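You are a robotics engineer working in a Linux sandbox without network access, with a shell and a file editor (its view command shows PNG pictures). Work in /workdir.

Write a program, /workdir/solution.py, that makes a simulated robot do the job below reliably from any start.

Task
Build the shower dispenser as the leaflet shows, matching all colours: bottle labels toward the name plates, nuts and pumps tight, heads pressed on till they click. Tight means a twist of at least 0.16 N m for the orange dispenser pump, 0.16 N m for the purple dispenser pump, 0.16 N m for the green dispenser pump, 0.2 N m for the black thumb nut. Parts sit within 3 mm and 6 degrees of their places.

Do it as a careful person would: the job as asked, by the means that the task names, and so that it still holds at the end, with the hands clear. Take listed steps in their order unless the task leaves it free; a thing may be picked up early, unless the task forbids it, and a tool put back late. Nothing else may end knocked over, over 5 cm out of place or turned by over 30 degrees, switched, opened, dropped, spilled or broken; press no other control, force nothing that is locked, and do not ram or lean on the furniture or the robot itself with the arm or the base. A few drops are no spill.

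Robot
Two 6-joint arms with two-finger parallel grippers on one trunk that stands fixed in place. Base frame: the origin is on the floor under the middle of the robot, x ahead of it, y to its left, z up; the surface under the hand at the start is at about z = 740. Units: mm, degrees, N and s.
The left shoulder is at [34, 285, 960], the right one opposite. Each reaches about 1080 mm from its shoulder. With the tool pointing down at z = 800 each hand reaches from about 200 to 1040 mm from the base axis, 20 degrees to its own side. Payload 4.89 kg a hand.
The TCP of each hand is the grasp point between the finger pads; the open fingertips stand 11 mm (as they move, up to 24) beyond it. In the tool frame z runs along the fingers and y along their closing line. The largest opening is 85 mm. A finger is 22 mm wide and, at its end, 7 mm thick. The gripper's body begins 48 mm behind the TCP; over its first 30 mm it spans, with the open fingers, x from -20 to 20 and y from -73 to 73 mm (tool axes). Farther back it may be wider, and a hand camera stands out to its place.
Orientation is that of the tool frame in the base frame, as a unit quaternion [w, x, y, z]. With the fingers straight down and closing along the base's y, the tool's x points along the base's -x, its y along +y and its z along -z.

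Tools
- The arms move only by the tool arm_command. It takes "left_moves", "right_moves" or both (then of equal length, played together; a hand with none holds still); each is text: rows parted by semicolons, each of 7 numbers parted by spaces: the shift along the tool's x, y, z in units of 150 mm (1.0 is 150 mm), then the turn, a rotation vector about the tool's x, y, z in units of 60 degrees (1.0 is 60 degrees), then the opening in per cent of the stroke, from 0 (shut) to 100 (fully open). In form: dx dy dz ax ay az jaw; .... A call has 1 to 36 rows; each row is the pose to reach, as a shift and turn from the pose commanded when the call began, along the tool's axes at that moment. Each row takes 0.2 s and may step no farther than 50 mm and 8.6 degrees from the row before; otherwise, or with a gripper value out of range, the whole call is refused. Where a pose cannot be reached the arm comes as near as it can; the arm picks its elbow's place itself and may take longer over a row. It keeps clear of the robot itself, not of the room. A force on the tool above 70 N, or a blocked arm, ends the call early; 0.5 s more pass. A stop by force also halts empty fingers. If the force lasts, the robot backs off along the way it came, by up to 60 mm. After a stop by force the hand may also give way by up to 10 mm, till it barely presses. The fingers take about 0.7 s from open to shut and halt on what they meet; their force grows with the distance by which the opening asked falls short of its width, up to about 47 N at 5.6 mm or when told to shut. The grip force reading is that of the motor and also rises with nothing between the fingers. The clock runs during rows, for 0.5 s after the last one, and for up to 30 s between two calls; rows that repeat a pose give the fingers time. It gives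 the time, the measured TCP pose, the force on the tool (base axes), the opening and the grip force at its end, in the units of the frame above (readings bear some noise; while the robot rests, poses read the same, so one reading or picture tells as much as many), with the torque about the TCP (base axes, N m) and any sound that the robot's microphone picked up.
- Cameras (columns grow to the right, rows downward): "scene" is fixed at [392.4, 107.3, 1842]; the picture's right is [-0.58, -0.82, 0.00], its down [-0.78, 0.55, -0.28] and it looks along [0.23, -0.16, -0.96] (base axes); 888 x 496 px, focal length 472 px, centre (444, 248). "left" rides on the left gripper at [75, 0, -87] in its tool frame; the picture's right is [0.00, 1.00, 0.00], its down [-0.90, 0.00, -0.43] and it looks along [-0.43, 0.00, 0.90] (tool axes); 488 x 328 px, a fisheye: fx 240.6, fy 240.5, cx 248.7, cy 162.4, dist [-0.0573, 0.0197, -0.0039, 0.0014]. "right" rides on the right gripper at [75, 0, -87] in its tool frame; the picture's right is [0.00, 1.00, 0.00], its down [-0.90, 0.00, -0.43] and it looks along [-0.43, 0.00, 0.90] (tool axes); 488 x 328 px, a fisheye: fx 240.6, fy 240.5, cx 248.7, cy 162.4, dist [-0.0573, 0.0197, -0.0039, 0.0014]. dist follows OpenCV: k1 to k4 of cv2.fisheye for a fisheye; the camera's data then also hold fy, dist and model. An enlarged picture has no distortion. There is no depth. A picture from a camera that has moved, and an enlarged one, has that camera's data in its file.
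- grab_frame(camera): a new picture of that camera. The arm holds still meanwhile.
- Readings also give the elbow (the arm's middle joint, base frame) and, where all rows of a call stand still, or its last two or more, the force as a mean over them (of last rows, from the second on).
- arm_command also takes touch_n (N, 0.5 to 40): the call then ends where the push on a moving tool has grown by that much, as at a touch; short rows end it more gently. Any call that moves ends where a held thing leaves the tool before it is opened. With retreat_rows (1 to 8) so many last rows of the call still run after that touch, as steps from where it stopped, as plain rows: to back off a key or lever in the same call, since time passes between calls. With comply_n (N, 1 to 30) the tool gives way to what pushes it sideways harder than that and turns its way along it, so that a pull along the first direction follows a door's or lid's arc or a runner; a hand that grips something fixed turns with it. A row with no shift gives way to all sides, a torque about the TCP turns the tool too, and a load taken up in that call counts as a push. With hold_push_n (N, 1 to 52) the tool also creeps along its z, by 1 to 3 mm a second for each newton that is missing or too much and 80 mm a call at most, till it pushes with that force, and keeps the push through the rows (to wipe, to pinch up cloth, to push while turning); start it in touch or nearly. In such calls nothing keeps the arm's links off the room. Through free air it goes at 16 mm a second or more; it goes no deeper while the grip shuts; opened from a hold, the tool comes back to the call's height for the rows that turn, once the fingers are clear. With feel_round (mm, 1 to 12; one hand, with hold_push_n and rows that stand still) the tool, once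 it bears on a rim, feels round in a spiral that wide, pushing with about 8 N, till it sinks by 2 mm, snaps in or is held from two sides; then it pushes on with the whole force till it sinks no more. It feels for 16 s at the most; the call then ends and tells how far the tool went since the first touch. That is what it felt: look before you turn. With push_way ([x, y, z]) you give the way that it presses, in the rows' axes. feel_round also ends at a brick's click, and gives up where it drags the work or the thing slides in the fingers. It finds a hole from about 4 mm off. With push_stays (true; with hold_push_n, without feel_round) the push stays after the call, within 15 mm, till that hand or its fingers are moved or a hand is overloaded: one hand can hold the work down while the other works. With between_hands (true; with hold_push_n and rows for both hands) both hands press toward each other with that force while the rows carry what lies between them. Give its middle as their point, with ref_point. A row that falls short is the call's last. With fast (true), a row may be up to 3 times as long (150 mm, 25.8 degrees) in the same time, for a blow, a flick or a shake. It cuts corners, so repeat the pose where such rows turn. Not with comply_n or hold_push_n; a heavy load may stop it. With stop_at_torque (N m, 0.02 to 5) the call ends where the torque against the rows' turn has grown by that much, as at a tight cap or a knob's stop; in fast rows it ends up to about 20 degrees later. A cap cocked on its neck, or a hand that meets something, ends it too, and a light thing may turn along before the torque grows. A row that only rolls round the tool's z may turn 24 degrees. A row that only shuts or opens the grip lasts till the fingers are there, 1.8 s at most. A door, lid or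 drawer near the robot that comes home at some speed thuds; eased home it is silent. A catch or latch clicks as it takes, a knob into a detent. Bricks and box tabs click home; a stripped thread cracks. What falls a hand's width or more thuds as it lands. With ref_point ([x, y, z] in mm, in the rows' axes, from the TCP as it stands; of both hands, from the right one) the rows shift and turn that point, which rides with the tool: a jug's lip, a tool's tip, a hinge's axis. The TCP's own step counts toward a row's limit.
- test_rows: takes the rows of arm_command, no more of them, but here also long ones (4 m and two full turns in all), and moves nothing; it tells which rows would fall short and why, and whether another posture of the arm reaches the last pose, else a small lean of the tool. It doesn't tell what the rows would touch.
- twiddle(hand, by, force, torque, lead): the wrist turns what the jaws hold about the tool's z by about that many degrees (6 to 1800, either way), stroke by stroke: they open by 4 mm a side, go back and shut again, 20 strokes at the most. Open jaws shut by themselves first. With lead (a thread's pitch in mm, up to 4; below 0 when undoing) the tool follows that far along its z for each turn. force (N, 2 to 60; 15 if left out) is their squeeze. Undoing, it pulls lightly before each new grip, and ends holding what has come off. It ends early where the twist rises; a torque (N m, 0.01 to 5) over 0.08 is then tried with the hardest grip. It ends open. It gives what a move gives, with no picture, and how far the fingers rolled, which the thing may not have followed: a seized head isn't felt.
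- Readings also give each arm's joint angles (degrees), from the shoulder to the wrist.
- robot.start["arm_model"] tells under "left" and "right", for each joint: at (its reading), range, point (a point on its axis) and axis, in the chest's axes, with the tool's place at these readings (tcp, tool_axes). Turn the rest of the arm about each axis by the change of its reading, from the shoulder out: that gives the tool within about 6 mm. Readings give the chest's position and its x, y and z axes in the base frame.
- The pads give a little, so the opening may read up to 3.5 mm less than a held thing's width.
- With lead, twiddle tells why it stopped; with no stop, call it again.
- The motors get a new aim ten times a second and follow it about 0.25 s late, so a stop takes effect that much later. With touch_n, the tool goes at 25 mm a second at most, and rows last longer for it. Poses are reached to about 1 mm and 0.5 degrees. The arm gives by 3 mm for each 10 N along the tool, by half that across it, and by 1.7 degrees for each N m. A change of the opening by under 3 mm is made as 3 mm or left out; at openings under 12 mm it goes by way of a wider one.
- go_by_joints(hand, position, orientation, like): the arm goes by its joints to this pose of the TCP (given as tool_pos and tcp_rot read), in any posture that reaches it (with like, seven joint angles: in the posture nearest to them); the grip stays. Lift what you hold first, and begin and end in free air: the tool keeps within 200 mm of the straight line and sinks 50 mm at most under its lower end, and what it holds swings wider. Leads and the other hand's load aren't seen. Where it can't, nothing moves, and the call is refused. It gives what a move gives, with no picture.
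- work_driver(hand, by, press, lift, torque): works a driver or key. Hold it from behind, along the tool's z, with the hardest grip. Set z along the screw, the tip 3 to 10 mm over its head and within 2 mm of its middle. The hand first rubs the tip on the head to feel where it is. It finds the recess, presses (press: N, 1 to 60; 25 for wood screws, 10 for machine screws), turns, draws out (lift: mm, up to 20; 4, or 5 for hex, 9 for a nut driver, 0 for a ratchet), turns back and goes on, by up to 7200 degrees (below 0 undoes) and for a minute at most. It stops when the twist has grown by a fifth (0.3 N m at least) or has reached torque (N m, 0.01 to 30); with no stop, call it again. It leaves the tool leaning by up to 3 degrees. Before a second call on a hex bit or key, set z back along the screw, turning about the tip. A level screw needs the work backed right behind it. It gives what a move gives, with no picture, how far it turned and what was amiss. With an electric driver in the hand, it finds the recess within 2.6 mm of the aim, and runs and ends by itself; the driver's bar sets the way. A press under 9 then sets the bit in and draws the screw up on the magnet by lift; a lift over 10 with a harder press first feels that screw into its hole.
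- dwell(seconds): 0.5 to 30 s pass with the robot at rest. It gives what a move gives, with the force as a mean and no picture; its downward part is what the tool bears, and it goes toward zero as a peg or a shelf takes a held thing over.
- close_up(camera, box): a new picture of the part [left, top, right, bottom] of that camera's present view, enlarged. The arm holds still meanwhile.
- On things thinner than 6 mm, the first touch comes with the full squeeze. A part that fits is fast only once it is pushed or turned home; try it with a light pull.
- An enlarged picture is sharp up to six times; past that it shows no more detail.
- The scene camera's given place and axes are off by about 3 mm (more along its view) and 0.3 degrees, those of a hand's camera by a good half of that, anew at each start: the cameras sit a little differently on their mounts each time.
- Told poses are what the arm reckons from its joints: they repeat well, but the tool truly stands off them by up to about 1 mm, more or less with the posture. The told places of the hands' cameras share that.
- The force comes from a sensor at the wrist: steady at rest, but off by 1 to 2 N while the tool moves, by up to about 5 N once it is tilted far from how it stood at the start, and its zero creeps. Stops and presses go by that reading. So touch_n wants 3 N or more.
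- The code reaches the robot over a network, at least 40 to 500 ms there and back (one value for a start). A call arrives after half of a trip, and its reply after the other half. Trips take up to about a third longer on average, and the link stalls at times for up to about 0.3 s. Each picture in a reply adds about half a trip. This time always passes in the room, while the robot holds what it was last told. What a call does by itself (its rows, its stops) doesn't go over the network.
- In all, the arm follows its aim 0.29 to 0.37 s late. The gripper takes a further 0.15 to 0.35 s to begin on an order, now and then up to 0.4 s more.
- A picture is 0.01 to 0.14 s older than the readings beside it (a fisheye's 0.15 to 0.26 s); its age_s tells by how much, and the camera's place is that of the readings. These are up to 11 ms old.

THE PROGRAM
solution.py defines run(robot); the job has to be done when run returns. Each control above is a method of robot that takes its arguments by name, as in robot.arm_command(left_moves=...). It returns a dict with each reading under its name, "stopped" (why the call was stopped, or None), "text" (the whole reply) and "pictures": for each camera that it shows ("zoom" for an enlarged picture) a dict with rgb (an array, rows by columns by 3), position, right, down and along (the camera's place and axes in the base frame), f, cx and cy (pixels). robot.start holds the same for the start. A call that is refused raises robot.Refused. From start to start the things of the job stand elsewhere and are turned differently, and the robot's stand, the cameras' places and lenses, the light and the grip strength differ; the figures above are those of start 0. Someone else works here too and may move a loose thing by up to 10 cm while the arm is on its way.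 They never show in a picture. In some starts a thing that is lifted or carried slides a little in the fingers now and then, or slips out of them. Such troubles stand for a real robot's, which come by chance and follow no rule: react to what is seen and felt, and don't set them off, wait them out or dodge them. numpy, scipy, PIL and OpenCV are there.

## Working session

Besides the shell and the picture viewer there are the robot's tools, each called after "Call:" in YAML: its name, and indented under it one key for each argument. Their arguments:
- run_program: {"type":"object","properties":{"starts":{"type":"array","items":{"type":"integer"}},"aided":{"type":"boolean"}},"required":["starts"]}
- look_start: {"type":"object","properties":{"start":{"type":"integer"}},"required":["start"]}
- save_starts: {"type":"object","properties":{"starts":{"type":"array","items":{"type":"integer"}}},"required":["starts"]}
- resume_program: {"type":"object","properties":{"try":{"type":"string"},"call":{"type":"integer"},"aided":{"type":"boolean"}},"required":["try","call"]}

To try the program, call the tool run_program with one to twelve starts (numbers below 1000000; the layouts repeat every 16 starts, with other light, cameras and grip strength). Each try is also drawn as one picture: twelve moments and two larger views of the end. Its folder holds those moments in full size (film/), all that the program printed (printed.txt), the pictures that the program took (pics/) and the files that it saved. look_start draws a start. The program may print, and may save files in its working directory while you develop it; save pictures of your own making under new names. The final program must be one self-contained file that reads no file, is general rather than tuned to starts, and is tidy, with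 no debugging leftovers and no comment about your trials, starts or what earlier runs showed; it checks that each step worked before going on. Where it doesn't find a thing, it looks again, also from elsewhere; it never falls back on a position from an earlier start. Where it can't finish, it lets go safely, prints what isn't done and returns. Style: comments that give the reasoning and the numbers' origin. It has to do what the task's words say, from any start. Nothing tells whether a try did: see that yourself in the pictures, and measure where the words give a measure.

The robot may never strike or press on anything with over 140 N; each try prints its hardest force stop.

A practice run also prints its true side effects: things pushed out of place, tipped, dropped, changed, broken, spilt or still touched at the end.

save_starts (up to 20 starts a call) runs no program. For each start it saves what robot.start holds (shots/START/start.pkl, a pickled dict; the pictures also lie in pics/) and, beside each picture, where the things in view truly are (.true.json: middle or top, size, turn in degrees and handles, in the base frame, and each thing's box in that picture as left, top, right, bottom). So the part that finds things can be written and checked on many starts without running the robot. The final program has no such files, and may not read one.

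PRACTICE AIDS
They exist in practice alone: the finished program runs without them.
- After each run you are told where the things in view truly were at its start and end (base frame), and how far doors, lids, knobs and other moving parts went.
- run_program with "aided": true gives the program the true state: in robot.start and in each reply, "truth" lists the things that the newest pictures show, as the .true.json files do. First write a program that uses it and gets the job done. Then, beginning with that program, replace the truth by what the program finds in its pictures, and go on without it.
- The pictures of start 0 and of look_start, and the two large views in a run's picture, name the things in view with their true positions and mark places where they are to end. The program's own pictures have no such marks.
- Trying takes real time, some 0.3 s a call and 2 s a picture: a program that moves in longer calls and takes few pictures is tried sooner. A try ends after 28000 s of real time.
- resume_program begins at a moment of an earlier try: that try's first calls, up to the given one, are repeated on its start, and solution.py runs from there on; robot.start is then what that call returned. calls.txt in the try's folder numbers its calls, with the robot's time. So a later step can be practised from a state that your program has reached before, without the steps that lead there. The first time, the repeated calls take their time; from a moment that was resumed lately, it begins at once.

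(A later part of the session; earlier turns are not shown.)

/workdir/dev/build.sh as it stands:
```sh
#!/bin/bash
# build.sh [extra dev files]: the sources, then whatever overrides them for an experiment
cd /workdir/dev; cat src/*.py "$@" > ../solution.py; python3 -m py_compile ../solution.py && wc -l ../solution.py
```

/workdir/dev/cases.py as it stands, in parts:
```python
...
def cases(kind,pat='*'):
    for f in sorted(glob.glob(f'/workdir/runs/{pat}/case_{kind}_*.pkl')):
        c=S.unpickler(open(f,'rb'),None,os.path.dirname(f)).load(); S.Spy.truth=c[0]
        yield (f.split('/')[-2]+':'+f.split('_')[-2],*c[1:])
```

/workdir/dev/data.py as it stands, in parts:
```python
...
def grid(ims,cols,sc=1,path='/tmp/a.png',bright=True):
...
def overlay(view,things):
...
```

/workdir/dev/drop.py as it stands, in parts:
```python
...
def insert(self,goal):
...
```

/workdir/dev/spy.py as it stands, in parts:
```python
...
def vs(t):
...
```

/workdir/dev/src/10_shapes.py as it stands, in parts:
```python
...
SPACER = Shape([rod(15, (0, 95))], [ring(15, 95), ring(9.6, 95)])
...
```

```bash
cd /workdir/dev; cat src/70_job.py
```

```text
# ---------------------------------------------------------------------------------------------
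# Handling the parts
# ---------------------------------------------------------------------------------------------

TOUCH = 5.0  # N; the force reading is off by up to 2 N while the tool moves
# A nut or a pump meets its thread this far over its seat, and a head its catch.
STAND_OFF = {NUT: 7.0, PUMP: 6.0, HEAD: 6.0}
# Pitch, and the twist to reach: the 0.2 and 0.16 N m asked for, with 40 % in hand.
THREADS = {NUT: (1.25, 0.28), PUMP: (3.0, 0.23)}
# The turns about its axis that leave a part the same; the others are round.
ALIKE = {BOTTLE: (0,), HEAD: (0,), BAR: (0, 180)}
# How far the hand may lean on a part that it fits.
LEANS = {BOTTLE: 30, SPACER: 75, BAR: 15, NUT: 0, PUMP: 75, HEAD: 15}
# Where to try again when a part comes down on a rim: two rings, a chamfer's width apart.
RETRIES = [r * turn(a * Z) @ X for r, step in ((1.4, 60), (2.8, 36)) for a in range(0, 360, step)]

# seat is the part's pose in the bracket's frame; mate names the step whose part it goes on.
Step = collections.namedtuple("Step", "name shape colour seat mate")


def stages(colours):
    """The leaflet's steps. The heights add up from the parts' sizes."""
    bays, studs = list(zip(colours, BAY_Y)), list(zip(("left", "right"), STUD_Y))
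    return [
        [Step(f"{c} bottle", BOTTLE, c, upright((0, y, 5), 180), None) for c, y in bays],
        [Step(f"{side} spacer", SPACER, None, upright((0, y, 5)), None) for side, y in studs[::-1]],
        [Step("lock bar", BAR, None, upright((0, 0, 100)), None)],
        [Step(f"{side} nut", NUT, "black", upright((0, y, 108)), None) for side, y in studs],
        [Step(f"{c} pump", PUMP, c, upright((0, y, 113)), f"{c} bottle") for c, y in bays],
        [Step(f"{c} head", HEAD, c, upright((0, y, 138), 180), f"{c} pump") for c, y in bays],
    ]


class Hold:
    """A part in a hand."""

    def __init__(self, arm, thing, grip):
        self.arm, self.thing, self.grip = arm, thing, grip
        # The pads have drawn the part to the middle and squared it; the rest is as it lay.
        seen, planned = inverse(arm.T) @ thing.T, inverse(grip.G)
        self.part = pose(planned[:3, 3] + (seen - planned)[:3, 3] * (1, 0, 1), planned[:3, :3])
        self.sighted = None  # the part's pose in the hand as the camera has it

    @property
    def firm(self):
        """The opening may read 3.5 mm under a held part's width."""
        return -4 < self.arm.width - self.grip.width < 3

    def check(self):
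        if not self.firm:
            raise Trouble(f"the fingers stand at {self.arm.width:.1f} mm, not on the part")

    def watch(self):
        """Looks whether the part has slid or swung between the pads since the last look."""
        self.check()
        T = self.arm.T
        thing = self.thing.at(T @ (self.part if self.sighted is None else self.sighted))
        views = [self.arm.look(ball(thing.middle, thing.shape.radius + 14)).behind([])]
        pads = apply(T, (tip_reach(self.grip.width) - 6) * Z)
        if self.sighted is None:
            self.sighted = inverse(T) @ fit(thing, views, ways_to_slip(thing, T, pads), (1.5, 1, 1, 0.8)).T
        else:
            slip = inverse(T) @ after_slip(thing, views, T, pads).T @ inverse(self.sighted)
            self.part, self.sighted = slip @ self.part, slip @ self.sighted

    def tool_for(self, goal):
        return goal @ inverse(self.part)

    @property
    def load(self):
        return apply(self.part, self.thing.shape.skin)


class Job:
    def __init__(self, robot):
        self.bench = Bench(robot)
        self.hold = None
        self.done = set()

    # -- Picking up and putting down ----------------------------------------------------------

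    def plan(self, thing, pinches, lean, goals, to_side=False):
        bench = self.bench
        ground, others = bench.ground(), bench.others(thing)
        obstacles = Obstacles(ground + others)
        things = [thing]
        if thing.shape is SPACER and tilt_of(thing.T) > 45:  # either end may become the top
            things.append(thing.at(thing.T @ pose(2 * SPACER.bulk, turn(180 * Y))))
        options = [(cost, (t, grip)) for t in things
                   for cost, grip in grips(t, obstacles, pinches, range(-lean, lean + 1, 15), to_side)]
        return plan_move(bench.arms, ground, others, bench.floor, options, goals)

    def pick(self, plan, listed):
        """Takes the thing as planned; listed is its entry on the map."""
        bench, (arm, thing, grip, opening, _) = self.bench, plan
        bench.travel(arm, backed_off(thing.T @ grip.G, grip.back), opening)
        # A last look: someone may have moved it while the arm was on its way.
        view = arm.look(ball(thing.middle, thing.shape.radius + 16)).behind(bench.others(listed))
        seen = fit(slide(thing, [view], (3, 3, 0), 0.6)[0], [view], ON_TABLE, (1.5, 1, 1, 0.8))
        painted = paint_on(seen, view) if thing.colour else None
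        if support(seen, [view]) < 0.4 or (painted is not None and painted < 0.3):
            bench.replace(listed, None)
            raise Trouble("it is no longer there")
        self.reach_in(arm, seen.T @ grip.G, grip.back)
        bench.replace(listed, None)
        arm.set_jaw(0)
        self.hold = Hold(arm, seen, grip)
        if not self.hold.firm:
            arm.mishaps.append(arm.T)
        self.hold.watch()

    @staticmethod
    def reach_in(arm, T, back):
        """Takes the open fingers round a part, ready to stop if they meet anything."""
        arm.go(backed_off(T, back))
        arm.move(T, touch_n=TOUCH)
        if norm(arm.T[:3, 3] - T[:3, 3]) > 2.5:
            arm.mishaps.append(T)
            arm.go(backed_off(T, back))
            raise Trouble("the fingers did not get round it")

    def carry(self, goal):
        """Takes the held part to over its goal."""
        hold = self.hold
        self.bench.travel(hold.arm, hold.tool_for(goal), load=hold.load)
        hold.watch()

    def lower(self, goal, reach=4.0):
        """Lets the held part down till it touches; gives its height over the goal."""
        arm, T = self.hold.arm, self.hold.tool_for(goal)
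        arm.go(at_height(T, max(arm.T[2, 3], T[2, 3])))
        if arm.T[2, 3] < T[2, 3] + 12 or arm.move(shifted(T, 10 * Z), touch_n=TOUCH):
            arm.move(shifted(T, -reach * Z), step=1.5, touch_n=TOUCH)
        self.hold.check()
        return arm.T[2, 3] - T[2, 3]

    def let_go(self):
        hold, self.hold = self.hold, None
        hold.arm.set_jaw(max(hold.grip.width, hold.arm.width) + LET_GO)
        hold.arm.go(backed_off(hold.arm.T, hold.grip.back))

    def put_down(self, goal):
        self.carry(goal)
        self.lower(goal, reach=8)
        self.bench.loose.append(self.hold.thing.at(self.hold.arm.T @ self.hold.part))
        self.let_go()

    def insert(self, goal):
        """Lets the held part down into its place, trying round it if it lands on a rim."""
        arm = self.hold.arm
        for aside in [np.zeros(3)] + RETRIES:
            if self.lower(shifted(goal, aside)) < 3.0:
                return
            arm.go(shifted(arm.T, 4 * Z))
            self.hold.watch()
        raise Trouble("it does not go in")

    def free_spots(self, thing):
        """Places on the board with room round them, the roomiest and nearest first."""
        bench = self.bench
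        spots = apply(bench.board, [(x, side * y, 0) for x in (-110, -60, -10)
                                    for y in range(170, 340, 40) for side in (1, -1)])
        room = Obstacles(bench.others(thing)).gaps(spots + 20 * Z, 90.0)
        costs = 90 - room + np.linalg.norm(spots - thing.middle, axis=1) / 10
        return spots[np.argsort(costs)[:3]]

    def rearrange(self, thing):
        """Stands a part up at a free spot, or else lays it there so that that can be done next."""
        spots, pinches = self.free_spots(thing), PINCHES[thing.shape]

        def goals(grip):
            R = turn(swing(grip.up, Z))
            R = turn(-heading(R @ (Z if grip.up[2] == 0 else X)) * Z) @ R
            for (rank, spot), yaw in itertools.product(enumerate(spots), range(0, 360, 30)):
                # A part with its top toward the robot is taken with the hand leaning that way.
                away = abs(yaw - 180) / 6 if grip.up[2] == 0 else 0
                yield 4 * rank + away, resting(thing.shape, turn(yaw * Z) @ R, spot, spot[2])

        plan = thing.shape is not PUMP and self.plan(thing, pinches, 165, goals)
        plan = plan or self.plan(thing, pinches, 165, goals, to_side=True)
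        if not plan:
            raise Trouble("there is no room to take it")
        self.pick(plan, thing)
        self.put_down(plan.goal)

    def recover(self):
        """Frees the hand after a step has failed: what it still holds is set down."""
        hold = self.hold
        if hold is None:
            return
        if hold.firm:
            home = hold.thing.T
            if hold.thing.shape is SPACER:  # its peg is as hard to hit as its stud
                home = upright(self.free_spots(hold.thing)[0], yaw_of(hold.arm.T @ hold.part))
            with contextlib.suppress(Trouble):
                return self.put_down(home)
        if self.hold:
            with contextlib.suppress(Trouble):
                if hold.firm:  # no way home: down to whatever lies under it
                    drop = apply(hold.arm.T, hold.load)[:, 2].min() - self.bench.floor + BOARD_THICK
                    hold.arm.move(shifted(hold.arm.T, -drop * Z), touch_n=TOUCH)
            with contextlib.suppress(Trouble):
                self.let_go()
        # Till a lost part is on the map again, the hand might run into it.
        kind = hold.thing.shape, hold.thing.colour
        if kind in self.bench.missing():
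            with contextlib.suppress(Trouble):
                self.bench.survey([kind])

    # -- Fitting ------------------------------------------------------------------------------

    def measure_seat(self, arm, step):
        """Where a part has to go, as this arm sees it."""
        bench = self.bench
        nominal = bench.bracket.T @ step.seat
        mate = bench.fitted.get(step.mate, bench.bracket)
        whole = step.shape in (BOTTLE, BAR)
        top = apply(bench.bracket.T, (*step.seat[:2, 3], max(STUD_TOP, step.seat[2, 3]) - 2))
        views = bench.study(arm, mate.points if whole else ball(top, 8), mate)
        ways = ON_TABLE if whole else FREE[:, :2]
        seen = fit(slide(mate, views, (3, 3, 0), 0.5)[0], views, ways, (1.2, 1, 0.8, 0.8))
        if support(seen, views) < 0.4:
            raise Trouble("its place is not to be seen")
        if whole:
            bench.bracket = seen
        if step.mate:
            return pose((*seen.T[:2, 3], nominal[2, 3]), nominal[:3, :3])
        return seen.T @ step.seat

    def place(self, step):
        """Takes a part to its place, and keeps hold of it.

        False if it lay so badly that it has only been set down better.
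        """
        bench = self.bench
        nominal = bench.bracket.T @ step.seat
        thing = bench.locate(step.shape, step.colour, nominal[:3, 3])
        stand_off = STAND_OFF.get(step.shape, 0) * Z
        spins = [upright((0, 0, 0), a) for a in ALIKE.get(step.shape, range(0, 360, 30))]
        pinches = [pinch for pinch in PINCHES[step.shape] if pinch.cost == 0]
        plan = self.plan(thing, pinches, LEANS[step.shape],
                         lambda grip: [(0, shifted(nominal, stand_off) @ spin) for spin in spins])
        if not plan:
            self.rearrange(thing)
            return False
        seat = self.measure_seat(plan.arm, step)
        goal = seat @ inverse(nominal) @ plan.goal
        self.pick(plan, thing)
        self.carry(goal)
        self.insert(goal)
        bench.fitted[step.name] = Thing(step.shape, seat, step.colour)
        return True

    def stance_over(self, step, height, opening, yaws=(0, -45, 45, -90, 90)):
        """An arm and an upright tool pose, with the fingertips this high on a fitted part."""
        bench = self.bench
        part = bench.fitted[step.name]
        obstacles = Obstacles(bench.others(part))
        tcp = part.T[:3, 3] + (height + tip_reach(opening)) * Z
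        stances = [(arm, tool_down(tcp, yaw)) for arm in bench.arms for yaw in yaws]
        stances = [(arm, T) for arm, T in stances
                   if arm.reaches(shifted(T, 45 * Z)) and obstacles.hand_gap(T, opening + LET_GO) > 1]
        if not stances:
            raise Trouble("no hand gets at it")
        return min(stances, key=lambda s: norm(s[0].T[:3, 3] - tcp) + abs(s[0].solve(s[1]).roll)
                   + 10 * s[0].dislike(s[1]))

    def regrip(self, step, height, **options):
        """Puts the open fingers upright round a part that stands this far over its seat."""
        pinch = PINCHES[step.shape][0]
        arm, T = self.stance_over(step, height + 3.5, pinch.width, **options)
        grip = Grip(inverse(shifted(self.bench.fitted[step.name].T, height * Z)) @ T, pinch.width, Z, 45)
        self.bench.travel(arm, backed_off(T, grip.back), pinch.width + LET_GO)
        self.reach_in(arm, T, grip.back)
        self.hold = Hold(arm, self.bench.fitted[step.name].at(T @ inverse(grip.G)), grip)

    def twiddle(self, by, lead, **options):
        """Turns what the hand is round; gives the degrees that the fingers rolled."""
        arm = self.hold.arm
        arm.call("twiddle", hand=arm.side, by=by, force=15, lead=lead, **options)
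        arm.jaw = min(arm.width, FULL_OPEN)
        rolled = re.search(r"fingers rolled: (-?[\d.]+)", arm.text)
        return float(rolled[1]) if rolled else 0.0

    def tighten(self, step, height):
        """Screws a nut or pump down till the twist is reached."""
        lead, torque = THREADS[step.shape]
        hold = self.hold
        if hold:
            tips = apply(inverse(hold.part), tip_reach(hold.grip.width) * Z)
            if tilt_of(hold.part) < 176 or norm(tips[:2]) > 2 or tips[2] > 7:
                self.let_go()  # the wrist has to turn about the part's axis, with a full grip
        if not self.hold:
            self.regrip(step, height)
        left = 1.6 * 360 * STAND_OFF[step.shape] / lead
        while left > 0:
            left -= max(self.twiddle(1800, lead, torque=torque), 200)
            if "rose to the torque" in self.hold.arm.text:
                return self.let_go()
            if self.hold.arm.stopped:
                break
        self.let_go()
        raise Trouble("it does not get tight")

    @staticmethod
    def push(arm, forces):
        """Presses down harder and harder; True as soon as it clicks."""
        arm.heard = ""
        for force in forces:
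            arm.play([(arm.T, arm.jaw)] * 8, hold_push_n=force, push_way=(-arm.T[2, :3]).tolist())
            if "snap" in arm.heard:
                return True
        return False

    def press(self, step, height):
        """Presses a head on till it clicks.

        The grip keeps it straight, but slides at about 25 N; the rest is for the shut fingertips.
        """
        if self.hold:
            clicked = self.push(self.hold.arm, [16])
            self.let_go()
            if clicked:
                return
        arm, T = self.stance_over(step, HEAD.points[:, 2].max() + height, 0)
        self.bench.travel(arm, shifted(T, 15 * Z), opening=0)
        arm.move(shifted(T, -5 * Z), step=2.0, touch_n=TOUCH)
        self.push(arm, (22, 30, 38, 46, 52))
        arm.go(shifted(T, 25 * Z))

    def align(self, step, height, turned):
        """Turns a head back on its stem, with less twist than would loosen the pump."""
        yaw = yaw_of(self.bench.fitted[step.name].T) + turned
        self.regrip(step, height, yaws=[yaw + a + b for a in (0, 180) for b in (0, -20, 20)])
        arm = self.hold.arm
        arm.set_jaw(0)
        self.hold.check()
        arm.move(pose(arm.T[:3, 3], turn(-turned * Z) @ arm.T[:3, :3]), stop_at_torque=0.12)
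        self.let_go()

    def inspect(self, step):
        """Looks at a fitted part; gives its height over its seat and how far it is turned.

        A part that is not there, or askew, is taken off the list of fitted ones.
        """
        bench = self.bench
        part = bench.fitted[step.name]
        views = bench.study(bench.nearest_arm(part.middle), part.points, part)
        guesses = [part.at(part.T @ upright(up * Z, yaw)) for up in np.arange(0, STAND_OFF.get(step.shape, 0) + 3, 2)
                   for yaw in ((0, -12, 12) if step.shape is HEAD else (0,))]
        seen = max((fit(g, views, FREE, CLOSING_IN[2:]) for g in guesses), key=lambda g: support(g, views))
        if not plain_to_see(seen, views):
            seen = recognise(step.shape, step.colour, views, part.middle, [part.T[2, 3], *bench.levels])
        if seen is None:
            del bench.fitted[step.name]
            raise Trouble("it is not in its place")
        off = inverse(part.T) @ seen.T
        high, turned = off[2, 3], yaw_of(off) if step.shape in ALIKE else 0.0
        faces = step.shape is not BOTTLE or max(s or 0 for s in label_signs(seen, views)[1:]) < 0.2
        if (norm(off[:2, 3]) > 2.8 or tilt_of(off) > 5 or not faces
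                or (step.shape not in STAND_OFF and (high > 2.8 or abs(turned) > 5))):
            del bench.fitted[step.name]
            bench.loose.append(seen)
            raise Trouble("it sits askew")
        return high, turned

    def fit_part(self, step):
        """One attempt at a step, from wherever an earlier one has left the part."""
        if step.name in self.bench.fitted:
            height, turned = self.inspect(step)
        elif self.place(step):
            height, turned = STAND_OFF.get(step.shape, 0), 0.0
        else:
            return
        if step.shape in THREADS:
            self.tighten(step, height)
        elif step.shape is HEAD:
            if abs(turned) > 3:
                self.align(step, height, turned)
            if height > 1.5:
                self.press(step, height)
        elif self.hold:
            self.let_go()
        height, turned = self.inspect(step)
        if height > 2.5 or abs(turned) > 4.5:
            raise Trouble(f"it stands {height:.1f} mm high and is turned by {turned:.0f} degrees")
        self.done.add(step.name)

    def do_stage(self, stage):
        """Fits a stage's parts, whose order is free. True if all are done."""
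        pending = collections.deque(stage)
        for _ in range(3 * len(stage) + 4):
            step = pending[0]
            try:
                self.fit_part(step)
            except Trouble as trouble:
                print(f"{step.name}: {trouble}")
                self.recover()
                pending.rotate(-1)
            if step.name in self.done:
                pending.popleft()
            if not pending:
                return True
        return False

    def build(self):
        self.bench.take_bearings()
        self.bench.survey([(BOTTLE, colour) for colour in COLOURS])
        all(self.do_stage(stage) for stage in stages(self.bench.colours))


def run(robot):
    job = Job(robot)
    try:
        job.build()
    except Trouble as trouble:
        print(trouble)
    for arm in job.bench.arms:
        with contextlib.suppress(Trouble):
            job.bench.park(arm)
    undone = [step.name for stage in stages(COLOURS) for step in stage if step.name not in job.done]
    print("Not done: " + ", ".join(undone) if undone else "The dispenser is built.")
```

```bash
cd /workdir/dev; cat spy.py hooks.py drop.py cases.py dry.py; cat /tmp/t.py; ls ..; ls ../tries 2>/dev/null | tail -30
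```

```text
# ======================= development only =======================
import pickle, time, traceback, io, os, sys
NAMES={n:globals()[n] for n in 'BOTTLE SPACER BAR NUT PUMP HEAD BRACKET LEAFLET_ROOM WOODWORK BOARD'.split()}
def nm(t): return (t.colour or '')[:3]+'-'+[n for n,s in NAMES.items() if s is t.shape][0].lower()
def shp(n):
    for k,sh in (('bottle',BOTTLE),('spacer',SPACER),('bar',BAR),('nut',NUT),('head',HEAD),('dispenser pump',PUMP),('bracket',BRACKET)):
        if k in n: return sh
LIMIT=2700
class Spy:
    n=0; pics=0; clock=0; truth=[]; out=None
    def __init__(s,robot):
        s.robot=robot; s.start=robot.start; s.Refused=robot.Refused; s.f=open('replies.pkl','wb'); s.keep('start',{},robot.start,True)
    def keep(s,name,k,r,full=False):
        Spy.clock=r.get('clock',Spy.clock)
        if r.get('truth'): Spy.truth=r['truth']
        q=dict(r)
        if not full: q['pictures']={c:{a:b for a,b in p.items() if a!='rgb'} for c,p in r.get('pictures',{}).items()}
        pickle.dump((Spy.n,name,k,q),s.f); s.f.flush()
    def __getattr__(s,name):
        def f(**k):
            try: r=getattr(s.robot,name)(**k)
            except s.robot.Refused as e:
                Spy.n+=1; pickle.dump((Spy.n,name,k,str(e)),s.f); note('REFUSED',name,e); raise
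            Spy.n+=1
            for p in r.get('pictures',{}).values(): p['k']=Spy.pics; Spy.pics+=1
            s.keep(name,k,r)
            if Spy.clock>LIMIT and not hasattr(Spy,'over'): Spy.over=1; raise TimeoutError
            ex=[l[:150] for l in r['text'].split('\n') if l and not l.startswith(('left_','right_','chest','clock','left j','right j','stopped in row','stops so far'))]
            if name in('arm_command','twiddle','dwell') and (ex or r['stopped']):
                h=k.get('hand') or ('left' if 'left_moves' in k else 'right')
                note('   .',name[:4],h[0],r[h+'_tool_pos'],'F',r[h+'_ft_force'],'w',r[h+'_gripper_width'],'|'.join(ex))
            return r
        return f
def note(*a):
    if Spy.out is None: Spy.out=open('dev.txt','w')
    print(f'{Spy.n:4d} {Spy.clock:6.0f}',*a,file=Spy.out,flush=True)
def r1(v): return '('+' '.join('%.1f'%x for x in np.ravel(v))+')'
def vs(t):
    if t is None: return 'None'
    p=t.shape.points; c=apply(t.T,(p.min(0)+p.max(0))/2)
    s=f'{nm(t)} {r1(c)} yaw {yaw_of(t.T):.1f} tilt {tilt_of(t.T):.1f}'
    tr=[x for x in Spy.truth if shp(x['name']) is t.shape and (t.colour is None or t.colour in x['name'])]
    if tr:
        x=min(tr,key=lambda x:norm(c-x['centre'])); per={BOTTLE:360,HEAD:360,BAR:180,BRACKET:180}.get(t.shape)
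        s+=f" | err {r1(c-x['centre'])}"+(f" dyaw {wrap(yaw_of(t.T)-x['yaw']+90,per):.1f}" if per else '')+f" ttilt {x['tilt']}"
    return s
def spy(cls,name,after):
    old=getattr(cls,name) if cls else globals()[name]
    def f(*a,**k):
        t0=time.process_time()
        try: r=old(*a,**k)
        except Trouble as e:
            note('  !',name,e); raise
        msg=after(r,*a,**k)
        if msg is not None: note(name,msg,*(['cpu %.1f'%(time.process_time()-t0)] if time.process_time()-t0>2 else []))
        return r
    if cls: setattr(cls,name,f)
    else: globals()[name]=f
class P(pickle.Pickler):
    def persistent_id(s,o):
        if isinstance(o,Spy): return 'robot'
        if isinstance(o,View): return ('view',o.meta,o.camera.error.copy(),o.camera.tint.copy(),[(t.T,t.shape.blocks[0].centre[1]*2-8) for t in o.hand],np.minimum(o.depth[2::4,2::4],6e4).astype('f2'))
        if isinstance(o,type) and globals().get(o.__name__) is o and o.__module__==Job.__module__: return 'class '+o.__name__
        if isinstance(o,Shape):
            for n,x in NAMES.items():
                if x is o: return n
def unpickler(f,robot=None,folder=None):
    class U(pickle.Unpickler):
        def persistent_load(s,i):
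            if i[0]=='view':
                _,meta,err,tint,hand,depth=i; c=Camera(); c.error,c.tint=err,tint
                files=sorted((x for x in os.listdir(folder+'/pics') if x.endswith('png') and not x.startswith('000_')),key=lambda x:int(x.split('_')[0]))
                v=View(dict(meta,rgb=cv2.imread(f"{folder}/pics/{files[meta['k']]}")[...,::-1].copy()),c,[Thing(Shape(finger_blocks(w)+HAND_BODY[:1]),T) for T,w in hand])
                v.depth=cv2.resize(depth.astype('f4'),v.light.shape[::-1],interpolation=cv2.INTER_NEAREST); v.file=files[meta['k']]; return v
            return robot if i=='robot' else globals()[i[6:]] if i.startswith('class ') else NAMES[i]
    return U(f)
_init=View.__init__
def _vi(self,picture,*a): _init(self,picture,*a); self.meta={k:v for k,v in picture.items() if k!='rgb'}
View.__init__=_vi
_look=Arm.look
def _lk(self,points): Spy.view=_look(self,points); return Spy.view
Arm.look=_lk
def case(kind,*data):
    with open(f'case_{kind}_{Spy.n:04d}_{len(case.seen)}.pkl','wb') as f: P(f).dump((Spy.truth,*data))
    case.seen.append(kind)
case.seen=[]
_support=support
def support(thing,views):
    support.last=_support(thing,views); return support.last
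support.last=0
spy(Bench,'calibrate',lambda r,b,a:f'{a.side} level {r:.2f} {vs(b.bracket)} cam {r1(a.camera.error[:3,3])} {r1(turn_of(a.camera.error[:3,:3])*10)}/10 sup {support.last:.2f} {b.colours} tint {r1(a.camera.tint*100)}')
spy(None,'recognise',lambda r,s,c,v,n,l:case('rec',s,c,v,n,l,r) or (f'{vs(r)} sup {support(r,v):.2f}' if r else f'no {nm(Thing(s,None,c))} at {r1(n)}'))
spy(Bench,'survey',lambda r,b,*a:f'loose {len(b.loose)} missing {[nm(Thing(s,None,c)) for s,c in b.missing()]}')
spy(Bench,'measure',lambda r,b,a,t:f'{a.side} {vs(r)} sup {support.last:.2f}')
def _pl(r,*a,**k):
    if not r: return 'none'
    x,y=yaw_and_lean(r.thing.T@r.grip.G),yaw_and_lean(r.goal@r.grip.G)
    return f'{r.arm.side} w {r.grip.width} open {r.opening} tip {r1(apply(r.grip.G,tip_reach(r.grip.width)*Z))} yaw/lean {x[0]:.0f} {norm(x[1]):.0f} -> {y[0]:.0f} {norm(y[1]):.0f}'
spy(Job,'plan',_pl)
spy(Job,'measure_seat',lambda r,j,a,s:f'{r1(r[:3,3])} yaw {yaw_of(r):.1f} vs nominal {r1((r-j.bench.bracket.T@s.seat)[:3,3])} sup {support.last:.2f}')
_watch=Hold.watch
def watch(h):
    before=h.part.copy(),None if h.sighted is None else h.sighted.copy()
    try: _watch(h)
    except Trouble as e: note('  ! watch',e); raise
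    case('watch',h.thing,h.grip,h.arm.T,before,h.part,Spy.view)
    d=h.part@inverse(before[0])
    note('watch',f'w {h.arm.width}','' if np.allclose(d,np.eye(4)) else f'SLIP {r1((h.part-before[0])[[0,2],3])} {r1(turn_of(d[:3,:3])[1])}',f'sup {support(h.thing.at(h.arm.T@h.sighted),[Spy.view.behind([])]):.2f}',vs(h.thing.at(h.arm.T@h.part)))
Hold.watch=watch
spy(Job,'lower',lambda r,j,*a,**k:f'{r:.1f}')
_pts=plain_to_see
def plain_to_see(thing,views):
    plain_to_see.last=(thing,views); return _pts(thing,views)
def _in(r,j,s):
    t,v=plain_to_see.last; case('insp',j.bench.fitted[s.name],v,t)
    return f'{s.name}: high {r[0]:.1f} turned {r[1]:.1f} {vs(t)} sup {support(t,v):.2f} paint {[round(paint_on(t,x) or -1,2) for x in v] if t.colour else ""}'
spy(Job,'inspect',_in)
for _n in 'pick carry insert tighten press rearrange let_go regrip put_down'.split(): spy(Job,_n,lambda *a,**k:None)
_fit_part=Job.fit_part
def fit_part(self,step):
    note('=====',step.name)
    if not self.hold:
        with open(f'state_{Spy.n}.pkl','wb') as f: P(f).dump(self)
    return _fit_part(self,step)
Job.fit_part=fit_part
_run=run
def run(robot):
    try: _run(Spy(robot))
    except Exception: note(traceback.format_exc()); print(traceback.format_exc(limit=-2))
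    print('clock',Spy.clock,'calls',Spy.n)
# ---- fault injection, practice only ----
LIMIT=3400
class Drop:
    rng=None; seen=set(); armed=False; trials=0
    P={BOTTLE:0.25,SPACER:0.7,BAR:0.7,NUT:0.4,PUMP:0.3,HEAD:0.4}
_place=Job.place
def place(self,step):
    if Drop.rng is None: Drop.rng=np.random.default_rng(int(abs(self.bench.robot.start['left_tool_pos'][0]*1000+self.bench.board[0,3]*77)))
    Drop.step=step
    if step.name not in Drop.seen:
        Drop.seen.add(step.name); Drop.armed=Drop.rng.random()<Drop.P[step.shape]
    return _place(self,step)
Job.place=place
_carry=Job.carry
def carry(self,goal):
    if not Drop.armed: return _carry(self,goal)
    Drop.armed=False; hold=self.hold; arm=hold.arm
    self.bench.park(self.bench.arms[arm is self.bench.arms[0]])
    def play(rows,**o):
        del arm.play
        k=int(Drop.rng.uniform(0.15,0.85)*len(rows))
        arm.play(rows[:k]+[(T,hold.grip.width+8) for T,_ in (rows+rows[-1:]*5)[k:k+5]])
        note('DROP',nm(hold.thing),f'row {k} of {len(rows)}',r1(arm.T[:3,3])); Drop.kind=hold.thing.shape,hold.thing.colour
        raise Trouble('dropped on purpose; left the tool')
    arm.play=play
    _carry(self,goal)
Job.carry=carry
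_survey=Bench.survey
_wide=Bench.wide_view
def wide_view(self,arm,stance):
    v=_wide(self,arm,stance); Drop.wides.append(v); Drop.truths.update({(t['name'],tuple(np.round(np.array(t['centre'])/4))):t for t in Spy.truth}); return v
Bench.wide_view=wide_view
def survey(self,wanted=()):
    Drop.wides=[]; Drop.truths={}; before=self.others()
    metal=[k for k in wanted if k[1] is None]
    _survey(self,[k for k in wanted if k[1]])
    tr=list(Drop.truths.values())
    case('wide',Drop.wides,[t for t in before if t.shape is not WALLS],self.board,wanted,tr)
    for shape,colour in wanted:
        for t in tr:
            if shp(t['name']) is shape and (colour is None or colour in t['name']) and self.surveyed and len(wanted)==1: note('  truth',t['name'],t['centre'],t['yaw'],t['tilt'],'rel',r1(apply(inverse(self.board),t['centre'])))
            if shp(t['name']) is shape and colour is None and (shape,None) in self.missing() and all(norm(x.middle-t['centre'])>12 for x in self.others() if x.shape is shape):
                p=vec(*t['centre'])+Drop.rng.uniform(-6,6,3)
                views=self.study(self.nearest_arm(p),ball(p,shape.radius))
                x=recognise(shape,None,views,p,self.levels)
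                if x: self.loose.append(self.at_rest(x,views))
Bench.survey=survey
_insert=Job.insert
def insert(self,goal):
    hold=self.hold; arm=hold.arm
    if hold.thing.shape is HEAD and Drop.trials<2:
        Drop.trials+=1; a0=Drop.rng.uniform(0,360)
        for r,a in ((0,0),(1,a0),(2,a0+120),(1.5,a0+240)):
            off=r*turn(a*Z)@X; h=self.lower(shifted(goal,off)); p0=arm.T[:3,3].copy(); c0=Spy.clock; arm.heard=''
            arm.play([(arm.T,arm.jaw)]*2,hold_push_n=14,feel_round=3,push_way=(-arm.T[2,:3]).tolist())
            note('FEEL',r1(off[:2]),f'touch {h+6:.1f} end {arm.T[2,3]-p0[2]+h+6:.1f} rest',r1(off[:2]+(arm.T[:3,3]-p0)[:2]),f'{Spy.clock-c0:.0f}s',arm.heard)
            if 'snap' in arm.heard: return
            arm.go(shifted(hold.tool_for(goal),14*Z)); hold.watch()
        if Drop.trials==1: goal=goal@upright((0,0,0),13*np.sign(a0-180))
    return _insert(self,goal)
Job.insert=insert
spy(Job,'align',lambda r,j,*a:f'{a[1:]}')
_call=Arm.call
def call(self,control,**k):
    _call(self,control,**k)
    if 'stop_at_torque' in k: note('  TORQUE',self.torque,yaw_and_lean(self.T)[0],self.stopped)
Arm.call=call
_tb=Bench.take_bearings
def take_bearings(self):
    _tb(self)
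    rng=np.random.default_rng(int(abs(self.robot.start['left_tool_pos'][0]*1000)))
    for arm in self.arms:
        x,z=rng.choice([-100,0,100]),rng.choice([170,230]); lean=rng.choice([0,25,45])
        T=self.over_board(arm,(x,470 if lean==0 else 380 if lean==25 else 300,z),0,(-lean,0,0))
        try:
            self.travel(arm,T)
            for k in range(22):
                ok=arm.move(shifted(T,6*k*arm.sign*Y+10*arm.sign*Y),step=3.0)
                ball_=apply(inverse(self.board),arm.solve(arm.T).balls[5])
                if not ok or 'leant' in arm.text or abs(ball_[1])>700: break
            note('WALL',arm.side,'lean',lean,r1(ball_),'leant' in arm.text,arm.stopped)
            arm.go(T); self.park(arm)
        except Trouble as e: note('WALL',e)
        arm.mishaps.clear()
Bench.take_bearings=take_bearings
import sys,glob,os
sys.path.insert(0,'/workdir')
import solution as S
from solution import *
from data import grid,overlay
def cases(kind,pat='*'):
    for f in sorted(glob.glob(f'/workdir/runs/{pat}/case_{kind}_*.pkl')):
        c=S.unpickler(open(f,'rb'),None,os.path.dirname(f)).load(); S.Spy.truth=c[0]
        yield (f.split('/')[-2]+':'+f.split('_')[-2],*c[1:])
"""Kinematic dry run of the planner on the true layouts."""
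import sys,json,pickle,time,traceback,numpy as np
sys.path.insert(0,'/workdir')
import solution as S
from solution import *
from data import shape_of
TR=json.load(open('/workdir/dev/truth0.json'))
class R:
    class Refused(Exception): pass
def things(s,seed=0):
    rng=np.random.default_rng(seed); out=[]
    for t in TR[str(s)]:
        n=t['name']; sh=shape_of(n,S); c=vec(*t['centre'])
        if 'board' in n: B=upright((*c[:2],749)); continue
        if sh is BRACKET or sh is None: continue
        col=n.split()[0] if n.split()[0] in COLOURS+('black',) else None
        yaw=t['yaw']-90
        if sh is BAR: yaw=0
        Rm=turn(yaw*Z)
        if t['tilt']>2:
            if sh is BOTTLE: Rm=turn((90 if c[1]>300 else rng.uniform(0,360))*Z)@turn(90*Y)@turn(90*rng.integers(4)*Z) if s in(3,6) else turn(rng.uniform(0,360)*Z)@turn(90*Y)@turn(90*rng.integers(4)*Z)
            else: Rm=turn(rng.uniform(0,360)*Z)@turn(t['tilt']*Y)@turn((rng.uniform(0,360) if t['tilt']<80 else 90)*Z)
        p=sh.points; th=Thing(sh,pose(c-Rm@((p.min(0)+p.max(0))/2),Rm),col)
        if t['tilt']>2:
            g=Obstacles([Thing(BOARD,B0(s)),Thing(TABLE,B0(s))]).gaps(th.points).min()
            th=th.at(shifted(th.T,-g*Z))
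        out.append(th)
    for sh,col in KIT:
        if sh is HEAD and not any(t.shape is sh and t.colour==col for t in out): out.append(Thing(sh,upright(B[:3,3]+(178,-270,-9),rng.uniform(0,360)),col)); print('   (added hidden head)')
    return B,out
def B0(s): return upright((*[t for t in TR[str(s)] if 'board' in t['name']][0]['centre'][:2],749))
clock=[0]
def play(self,rows,**o):
    clock[0]+=len(rows)*.2+1
    self.T,self.jaw=rows[-1][0].copy(),rows[-1][1]; self.width=self.jaw if self.jaw>0 else W[0]; self.stopped=None; return True
W=[0]
class V:
    def __init__(s,a): s.eye=(a.T@CAMERA)[:3,3]
    def behind(s,t): return s
Arm.play=play; Arm.look=lambda self,p:V(self)
def measure(self,arm,thing): self.study(arm,thing.points,thing); return thing
Bench.measure=measure
def pick(self,plan,listed):
    bench,(arm,thing,grip,opening,_)=self.bench,plan
    bench.travel(arm,backed_off(thing.T@grip.G,grip.back),opening); arm.go(thing.T@grip.G); bench.replace(listed,None); W[0]=grip.width; arm.set_jaw(0)
    self.hold=Hold(arm,thing,grip)
    a=yaw_and_lean(arm.T); b=yaw_and_lean(plan.goal@grip.G)
    if VERB or norm(a[1])>1 or norm(b[1])>1: print('     ',thing.colour,NAME[thing.shape],arm.side,'w',grip.width,'open',opening,'tip',np.round(apply(grip.G,tip_reach(grip.width)*Z),1),'yaw/lean %.0f %.0f -> %.0f %.0f'%(a[0],norm(a[1]),b[0],norm(b[1])),'tilt %.0f->%.0f'%(tilt_of(thing.T),tilt_of(plan.goal)))
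NAME={BOTTLE:'bottle',SPACER:'spacer',BAR:'bar',NUT:'nut',PUMP:'pump',HEAD:'head'}
Job.pick=pick; Hold.watch=lambda self:None
def seat(self,arm,step):
    bench=self.bench; mate=bench.fitted.get(step.mate,bench.bracket); whole=step.shape in(BOTTLE,BAR)
    top=apply(bench.bracket.T,(*step.seat[:2,3],max(STUD_TOP,step.seat[2,3])-2))
    bench.study(arm,mate.points if whole else ball(top,8),mate); return bench.bracket.T@step.seat
Job.measure_seat=seat
Job.insert=lambda self,goal:self.hold.arm.go(self.hold.tool_for(goal))
Job.lower=lambda self,goal,reach=0:self.hold.arm.go(self.hold.tool_for(goal))
def tw(s,*a,**k): s.hold.arm.text='rose to the torque'; return 100
Job.twiddle=tw; Job.push=staticmethod(lambda a,f:False)
def verify(self,step): w=self.bench.fitted[step.name]; self.bench.study(self.bench.nearest_arm(w.middle),w.points,w); return 0,0
Job.inspect=verify
VERB=len(sys.argv)>2
for s in map(int,sys.argv[1].split(',')):
    r=R(); r.start=pickle.load(open(f'/workdir/shots/{s}/start.pkl','rb')); clock[0]=0; t0=time.time()
    job=Job(r); b=job.bench; B,L=things(s)
    def bearings():
        b.board=B; b.bracket=Thing(BRACKET,B@pose(BRACKET_AT)); b.colours=COLOURS
        b.leaflet=find_leaflet(View(r.start['pictures']['scene'],Camera()),B)
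        for arm in b.arms: arm.go(at_height(arm.T,max(arm.T[2,3],1040)),b.parking(arm))
        for arm in b.arms:
            for st in CALIBRATION_POSES: b.travel(arm,b.over_board(arm,*st))
    def survey(w=()):
        for arm in b.arms:
            for st in SURVEY_POSES+FURTHER_POSES: b.wide_view(arm,st)
        if not b.loose: b.loose=L
    b.take_bearings=bearings; b.survey=survey
    print('start',s,B[:2,3])
    try: job.build()
    except Exception: traceback.print_exc(limit=-3)
    print('   done',len(job.done),'clock %.0f cpu %.0f'%(clock[0],time.time()-t0),flush=True)
import sys,pickle,json; sys.path.insert(0,'/workdir'); from solution import *
TR=json.load(open('/workdir/dev/truth0.json')); rows=[]
for s in (7,12,13,10):
    st=pickle.load(open(f'/workdir/shots/{s}/start.pkl','rb')); v=View(st['pictures']['scene'],Camera())
    B=[t for t in TR[str(s)] if 'board' in t['name']][0]['centre']; row=[]
    for ys in (np.arange(900,600,-0.5),np.arange(-600,-900,-0.5)):
        x,y=np.meshgrid(np.arange(300,-700,-5.),ys,indexing='ij')
        im=sample(v.rgb,v.project(np.stack([x+B[0],y+B[1],0*x],-1))); im=(255*np.clip(im/np.percentile(im,98),0,1)**.6).astype('uint8')
        for k in range(0,600,100): cv2.line(im,(k,0),(k,12),(255,255,0)); cv2.line(im,(k,188),(k,200),(255,255,0)); cv2.putText(im,'%d'%ys[k],(k+2,12),0,.4,(255,255,0))
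        row.append(im)
    rows.append(np.hstack(row))
cv2.imwrite('/tmp/a.png',np.vstack(rows)[...,::-1])
__pycache__
dev
pics
runs
shots
solution.py
start0
```

```bash
cd /workdir/dev; ./build.sh spy.py hooks.py 2>&1 | tail -1; cat hooks.py | head -5; ls ../runs | grep 012; for s in 44 45 40; do echo == $s; grep -v "   \. " ../runs/012_*$s*/dev.txt | grep -A14 "DROP -spacer" | cut -c1-200 | head -44; done; cat data.py; cat ed.py
```

```text
2178 ../solution.py
spy(Bench,'calibrate',lambda r,b,a:f'{a.side} level {r:.2f} {vs(b.bracket)} cam {r1(a.camera.error[:3,3])} {r1(turn_of(a.camera.error[:3,:3])*10)}/10 sup {support.last:.2f} {b.colours} tint {r1(a.camera.tint*100)}')
spy(None,'recognise',lambda r,s,c,v,n,l:case('rec',s,c,v,n,l,r) or (f'{vs(r)} sup {support(r,v):.2f}' if r else f'no {nm(Thing(s,None,c))} at {r1(n)}'))
spy(Bench,'survey',lambda r,b,*a:f'loose {len(b.loose)} missing {[nm(Thing(s,None,c)) for s,c in b.missing()]}')
spy(Bench,'measure',lambda r,b,a,t:f'{a.side} {vs(r)} sup {support.last:.2f}')
def _pl(r,*a,**k):
012_start32
012_start33
012_start34
012_start35
012_start37
012_start38
012_start40
012_start41
012_start42
012_start44
012_start45
012_start46
== 44
 236    522 DROP -spacer row 10 of 19 (768.7 -75.3 1011.2)
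 236    522   ! carry dropped on purpose; left the tool
 252    554 recognise no -spacer at (735.6 189.8 796.5) cpu 2.2
 252    554 measure left None sup 0.26 cpu 2.5
 252    554 survey loose 10 missing ['-spacer'] cpu 4.9
 252    554   truth dispenser spacer tube [735.0, 270.0, 796.0] -90.0 0 rel (-0.7 310.2 47.0)
 252    554   truth dispenser spacer tube [676.0, 57.0, 771.0] -97.0 72 rel (-59.3 97.1 22.0)
 256    564 recognise -spacer (689.3 58.6 753.4) yaw 7.9 tilt 94.2 | err (13.3 1.6 -17.6) ttilt 72 sup 0.64 cpu 2.3
 256    564 ===== left spacer
 260    573 measure left -spacer (687.8 58.2 753.8) yaw -9.1 tilt 83.3 | err (11.8 1.2 -17.2) ttilt 72 sup 0.58
 260    573 plan none
 260    573 plan none
 260    573 plan none
 260    573   ! rearrange there is no room to take it
 260    573 ===== right spacer
--
 287    622 DROP -spacer row 15 of 29 (635.7 224.1 928.4)
 287    622   ! carry dropped on purpose; left the tool
 287    622   ! put_down dropped on purpose; left the tool
 287    622   ! rearrange dropped on purpose; left the tool
 303    653 recognise no -spacer at (735.6 189.8 796.5) cpu 2.5
 303    653 measure left None sup 0.26 cpu 2.8
 303    653 survey loose 10 missing ['-spacer'] cpu 5.1
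 303    653   truth dispenser spacer tube [735.0, 270.0, 796.0] -90.0 0 rel (-0.7 310.2 47.0)
 303    653   truth dispenser spacer tube [646.0, 152.0, 756.0] -17.0 90 rel (-89.5 192.0 7.0)
 307    664 recognise -spacer (646.0 151.8 751.3) yaw 89.1 tilt 89.6 | err (0.0 -0.2 -4.7) ttilt 90 sup 0.63 cpu 2.5
 307    664 ===== left spacer
 311    673 measure left -spacer (646.1 152.1 752.4) yaw 89.3 tilt 89.2 | err (0.1 0.1 -3.6) ttilt 90 sup 0.55
 311    673 plan none
 311    673 plan none
 311    673 plan none
== 45
 266    668 DROP -spacer row 4 of 17 (750.3 201.5 991.7)
 266    668   ! carry dropped on purpose; left the tool
 282    704 recognise no -spacer at (735.6 189.9 796.0) cpu 2.5
 282    704 measure left None sup 0.36 cpu 2.8
 286    714 recognise no -spacer at (735.5 269.9 796.0) cpu 2.4
 286    714 measure left None sup 0.25 cpu 2.7
 286    714 survey loose 9 missing ['-spacer'] cpu 7.9
 286    714   truth dispenser spacer tube [668.0, 243.0, 756.0] -86.0 90 rel (-67.5 283.1 7.5)
 290    727 recognise -spacer (669.1 245.2 749.9) yaw 0.0 tilt 89.8 | err (1.1 2.2 -6.1) ttilt 90 sup 0.69 cpu 2.4
 290    727   truth dispenser spacer tube [781.0, -144.0, 801.0] -158.0 0 rel (45.3 -103.9 52.5)
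 290    727 ===== left spacer
 294    738 measure left -spacer (668.2 245.2 750.4) yaw -17.0 tilt 89.5 | err (0.2 2.2 -5.6) ttilt 90 sup 0.72
 294    738 plan none
 294    738 plan none
 294    738 plan none
== 40
 240    520 DROP -spacer row 9 of 17 (624.1 47.6 1011.3)
 240    520   ! carry dropped on purpose; left the tool
 256    552 recognise no -spacer at (584.5 339.8 796.2) cpu 2.4
 256    552 measure left None sup 0.32 cpu 2.7
 261    569 recognise no pur-head at (762.8 -136.5 753.7)
 261    569 survey loose 9 missing ['pur-head', '-spacer'] cpu 5.6
 261    569   truth dispenser spacer tube [585.0, 420.0, 796.0] -90.0 0 rel (0.5 310.2 47.3)
 261    569   truth dispenser spacer tube [607.0, 205.0, 773.0] -108.0 69 rel (22.4 95.2 24.3)
 266    583 recognise -spacer (610.8 213.2 748.5) yaw 0.2 tilt 86.8 | err (3.8 8.2 -24.5) ttilt 69 sup 0.71
 266    583 ===== left spacer
 270    595 measure left -spacer (611.4 206.6 747.1) yaw 2.0 tilt 87.7 | err (4.4 1.6 -25.9) ttilt 69 sup 0.73
 270    595 plan none
 270    595 plan none
 270    595 plan none
 270    595   ! rearrange there is no room to take it
import pickle,glob,numpy as np,cv2
def load(s,run='00[789]'):
    f=sorted(glob.glob(f'/workdir/runs/{run}_start{s}/log.pkl'))[-1]
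    return pickle.load(open(f,'rb'))
def grid(ims,cols,sc=1,path='/tmp/a.png',bright=True):
    out=[]
    for im in ims:
        if bright: im=(np.clip(im/max(80,np.percentile(im,99.5)),0,1)**.75*255).astype('u1')
        out.append(cv2.resize(im,None,fx=sc,fy=sc,interpolation=cv2.INTER_AREA))
    h=max(i.shape[0] for i in out);w=max(i.shape[1] for i in out)
    M=np.zeros((h*((len(out)+cols-1)//cols),w*cols,3),'u1')
    for k,i in enumerate(out): M[k//cols*h:k//cols*h+i.shape[0],k%cols*w:k%cols*w+i.shape[1]]=i
    cv2.imwrite(path,M[...,::-1])
import sys; sys.path.insert(0,'/workdir')
def shape_of(n,S):
    for k,sh in (('bottle',S.BOTTLE),('spacer',S.SPACER),('bar',S.BAR),('nut',S.NUT),('head',S.HEAD),('dispenser pump',S.PUMP),('bracket',S.BRACKET)):
        if k in n: return sh
def box_centre(t):
    p=t.shape.points; return t.T[:3,:3]@((p.min(0)+p.max(0))/2)+t.T[:3,3]
def overlay(view,things):
    import solution as S
    im=(np.clip(view.rgb/max(80,np.percentile(view.rgb,99.5)),0,1)**.75*255).astype('u1').copy()
    h=view.hidden(things[0].middle)
    im[h]=im[h]//2+np.array([60,0,0],'u1')
    for t in things:
        P,uv,n,o=S.edges(t,view)
        for p,q,oo in zip(uv,n,o):
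            d=np.array([q[1],-q[0]])*2.5
            cv2.line(im,tuple(((p-d)*8).astype(int)),tuple(((p+d)*8).astype(int)),(255,0,0) if oo else (0,0,255),1,cv2.LINE_AA,3)
    return im
def mkviews(s,S,run='00[789]',cal=True):
    log,truth=load(s,run); cams={'left':S.Camera(),'right':S.Camera(),None:S.Camera()}
    B=np.array([*[t for t in truth if 'board' in t['name']][0]['centre'][:2],749]); out=[]; done=set()
    for tag,side,T,aim,w,c,tr in log:
        hand=[S.Thing(S.Shape(S.finger_blocks(w)+S.HAND_BODY[:1]),T)] if side else []
        v=S.View(c,cams[side],hand); out.append((tag,side,v)); v.truth=tr
        if side not in done:
            m=v.draw([S.Thing(S.BOARD,S.pose(B))]); cams[side].tint=np.median(v.chroma[m],0); done.add(side)
    for side in ('left','right') if cal else ():
        vs=[v.behind([]) for tag,sd,v in out if tag=='calib' and sd==side]
        bar=S.Thing(S.BAR,S.pose(B+S.BAR_AT)); br=S.Thing(S.BRACKET,S.pose(B+S.BRACKET_AT))
        bar,=S.calibrate([bar],vs,cams[side],(4,3,2,1.5))
        br=br.at(S.shifted(bar.T,S.BRACKET_AT-S.BAR_AT)); br,q2=S.slide(br,vs,(3,3,0),.5)
        S.calibrate([bar,br],vs,cams[side],(1.5,1.2,1,1,1))
    return out,truth,B,cams
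def sub(f,*pairs):
    s=open('/workdir/dev/src/'+f).read()
    for a,b in zip(pairs[::2],pairs[1::2]):
        assert s.count(a)==1,(f,a,s.count(a)); s=s.replace(a,b)
    open('/workdir/dev/src/'+f,'w').write(s)
def cut(f,a,b,new):
    s=open('/workdir/dev/src/'+f).read(); i=s.index(a); j=s.index(b,i) if b else len(s)
    open('/workdir/dev/src/'+f,'w').write(s[:i]+new+s[j:])
```

```bash
cd /workdir/dev; cat > /tmp/t.py <<'E'
import sys; sys.path.insert(0,'/workdir/dev')
from cases import *
ims=[]
for pat in ('012_start44','012_start45','012_start40'):
  for tag,s,c,v,n,l,r in cases('rec',pat):
    if s is SPACER and r is not None:
        print(tag,S.vs(r),[x.file for x in v],[x.size for x in v])
        for x in v: ims.append(overlay(x,[r]))
grid(ims[:8],4,0.8)
E
python3 /tmp/t.py
```

```text
012_start44:0256 -spacer (689.3 58.6 753.4) yaw 7.9 tilt 94.2 | err (13.3 1.6 -17.6) ttilt 72 ['298_zoom.png', '300_zoom.png'] [array([488., 488.]), array([488., 488.])]
012_start44:0307 -spacer (646.0 151.8 751.3) yaw 89.1 tilt 89.6 | err (0.0 -0.2 -4.7) ttilt 90 ['352_zoom.png', '354_zoom.png'] [array([488., 488.]), array([488., 488.])]
012_start45:0290 -spacer (669.1 245.2 749.9) yaw 0.0 tilt 89.8 | err (1.1 2.2 -6.1) ttilt 90 ['336_zoom.png', '339_zoom.png'] [array([488., 488.]), array([488., 488.])]
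012_start40:0266 -spacer (610.8 213.2 748.5) yaw 0.2 tilt 86.8 | err (3.8 8.2 -24.5) ttilt 69 ['309_zoom.png', '311_zoom.png'] [array([488., 488.]), array([488., 488.])]
012_start40:0302 -spacer (610.7 220.6 754.7) yaw -5.7 tilt 92.2 | err (3.7 15.6 -18.3) ttilt 69 ['348_zoom.png', '350_zoom.png'] [array([488., 488.]), array([488., 488.])]
```

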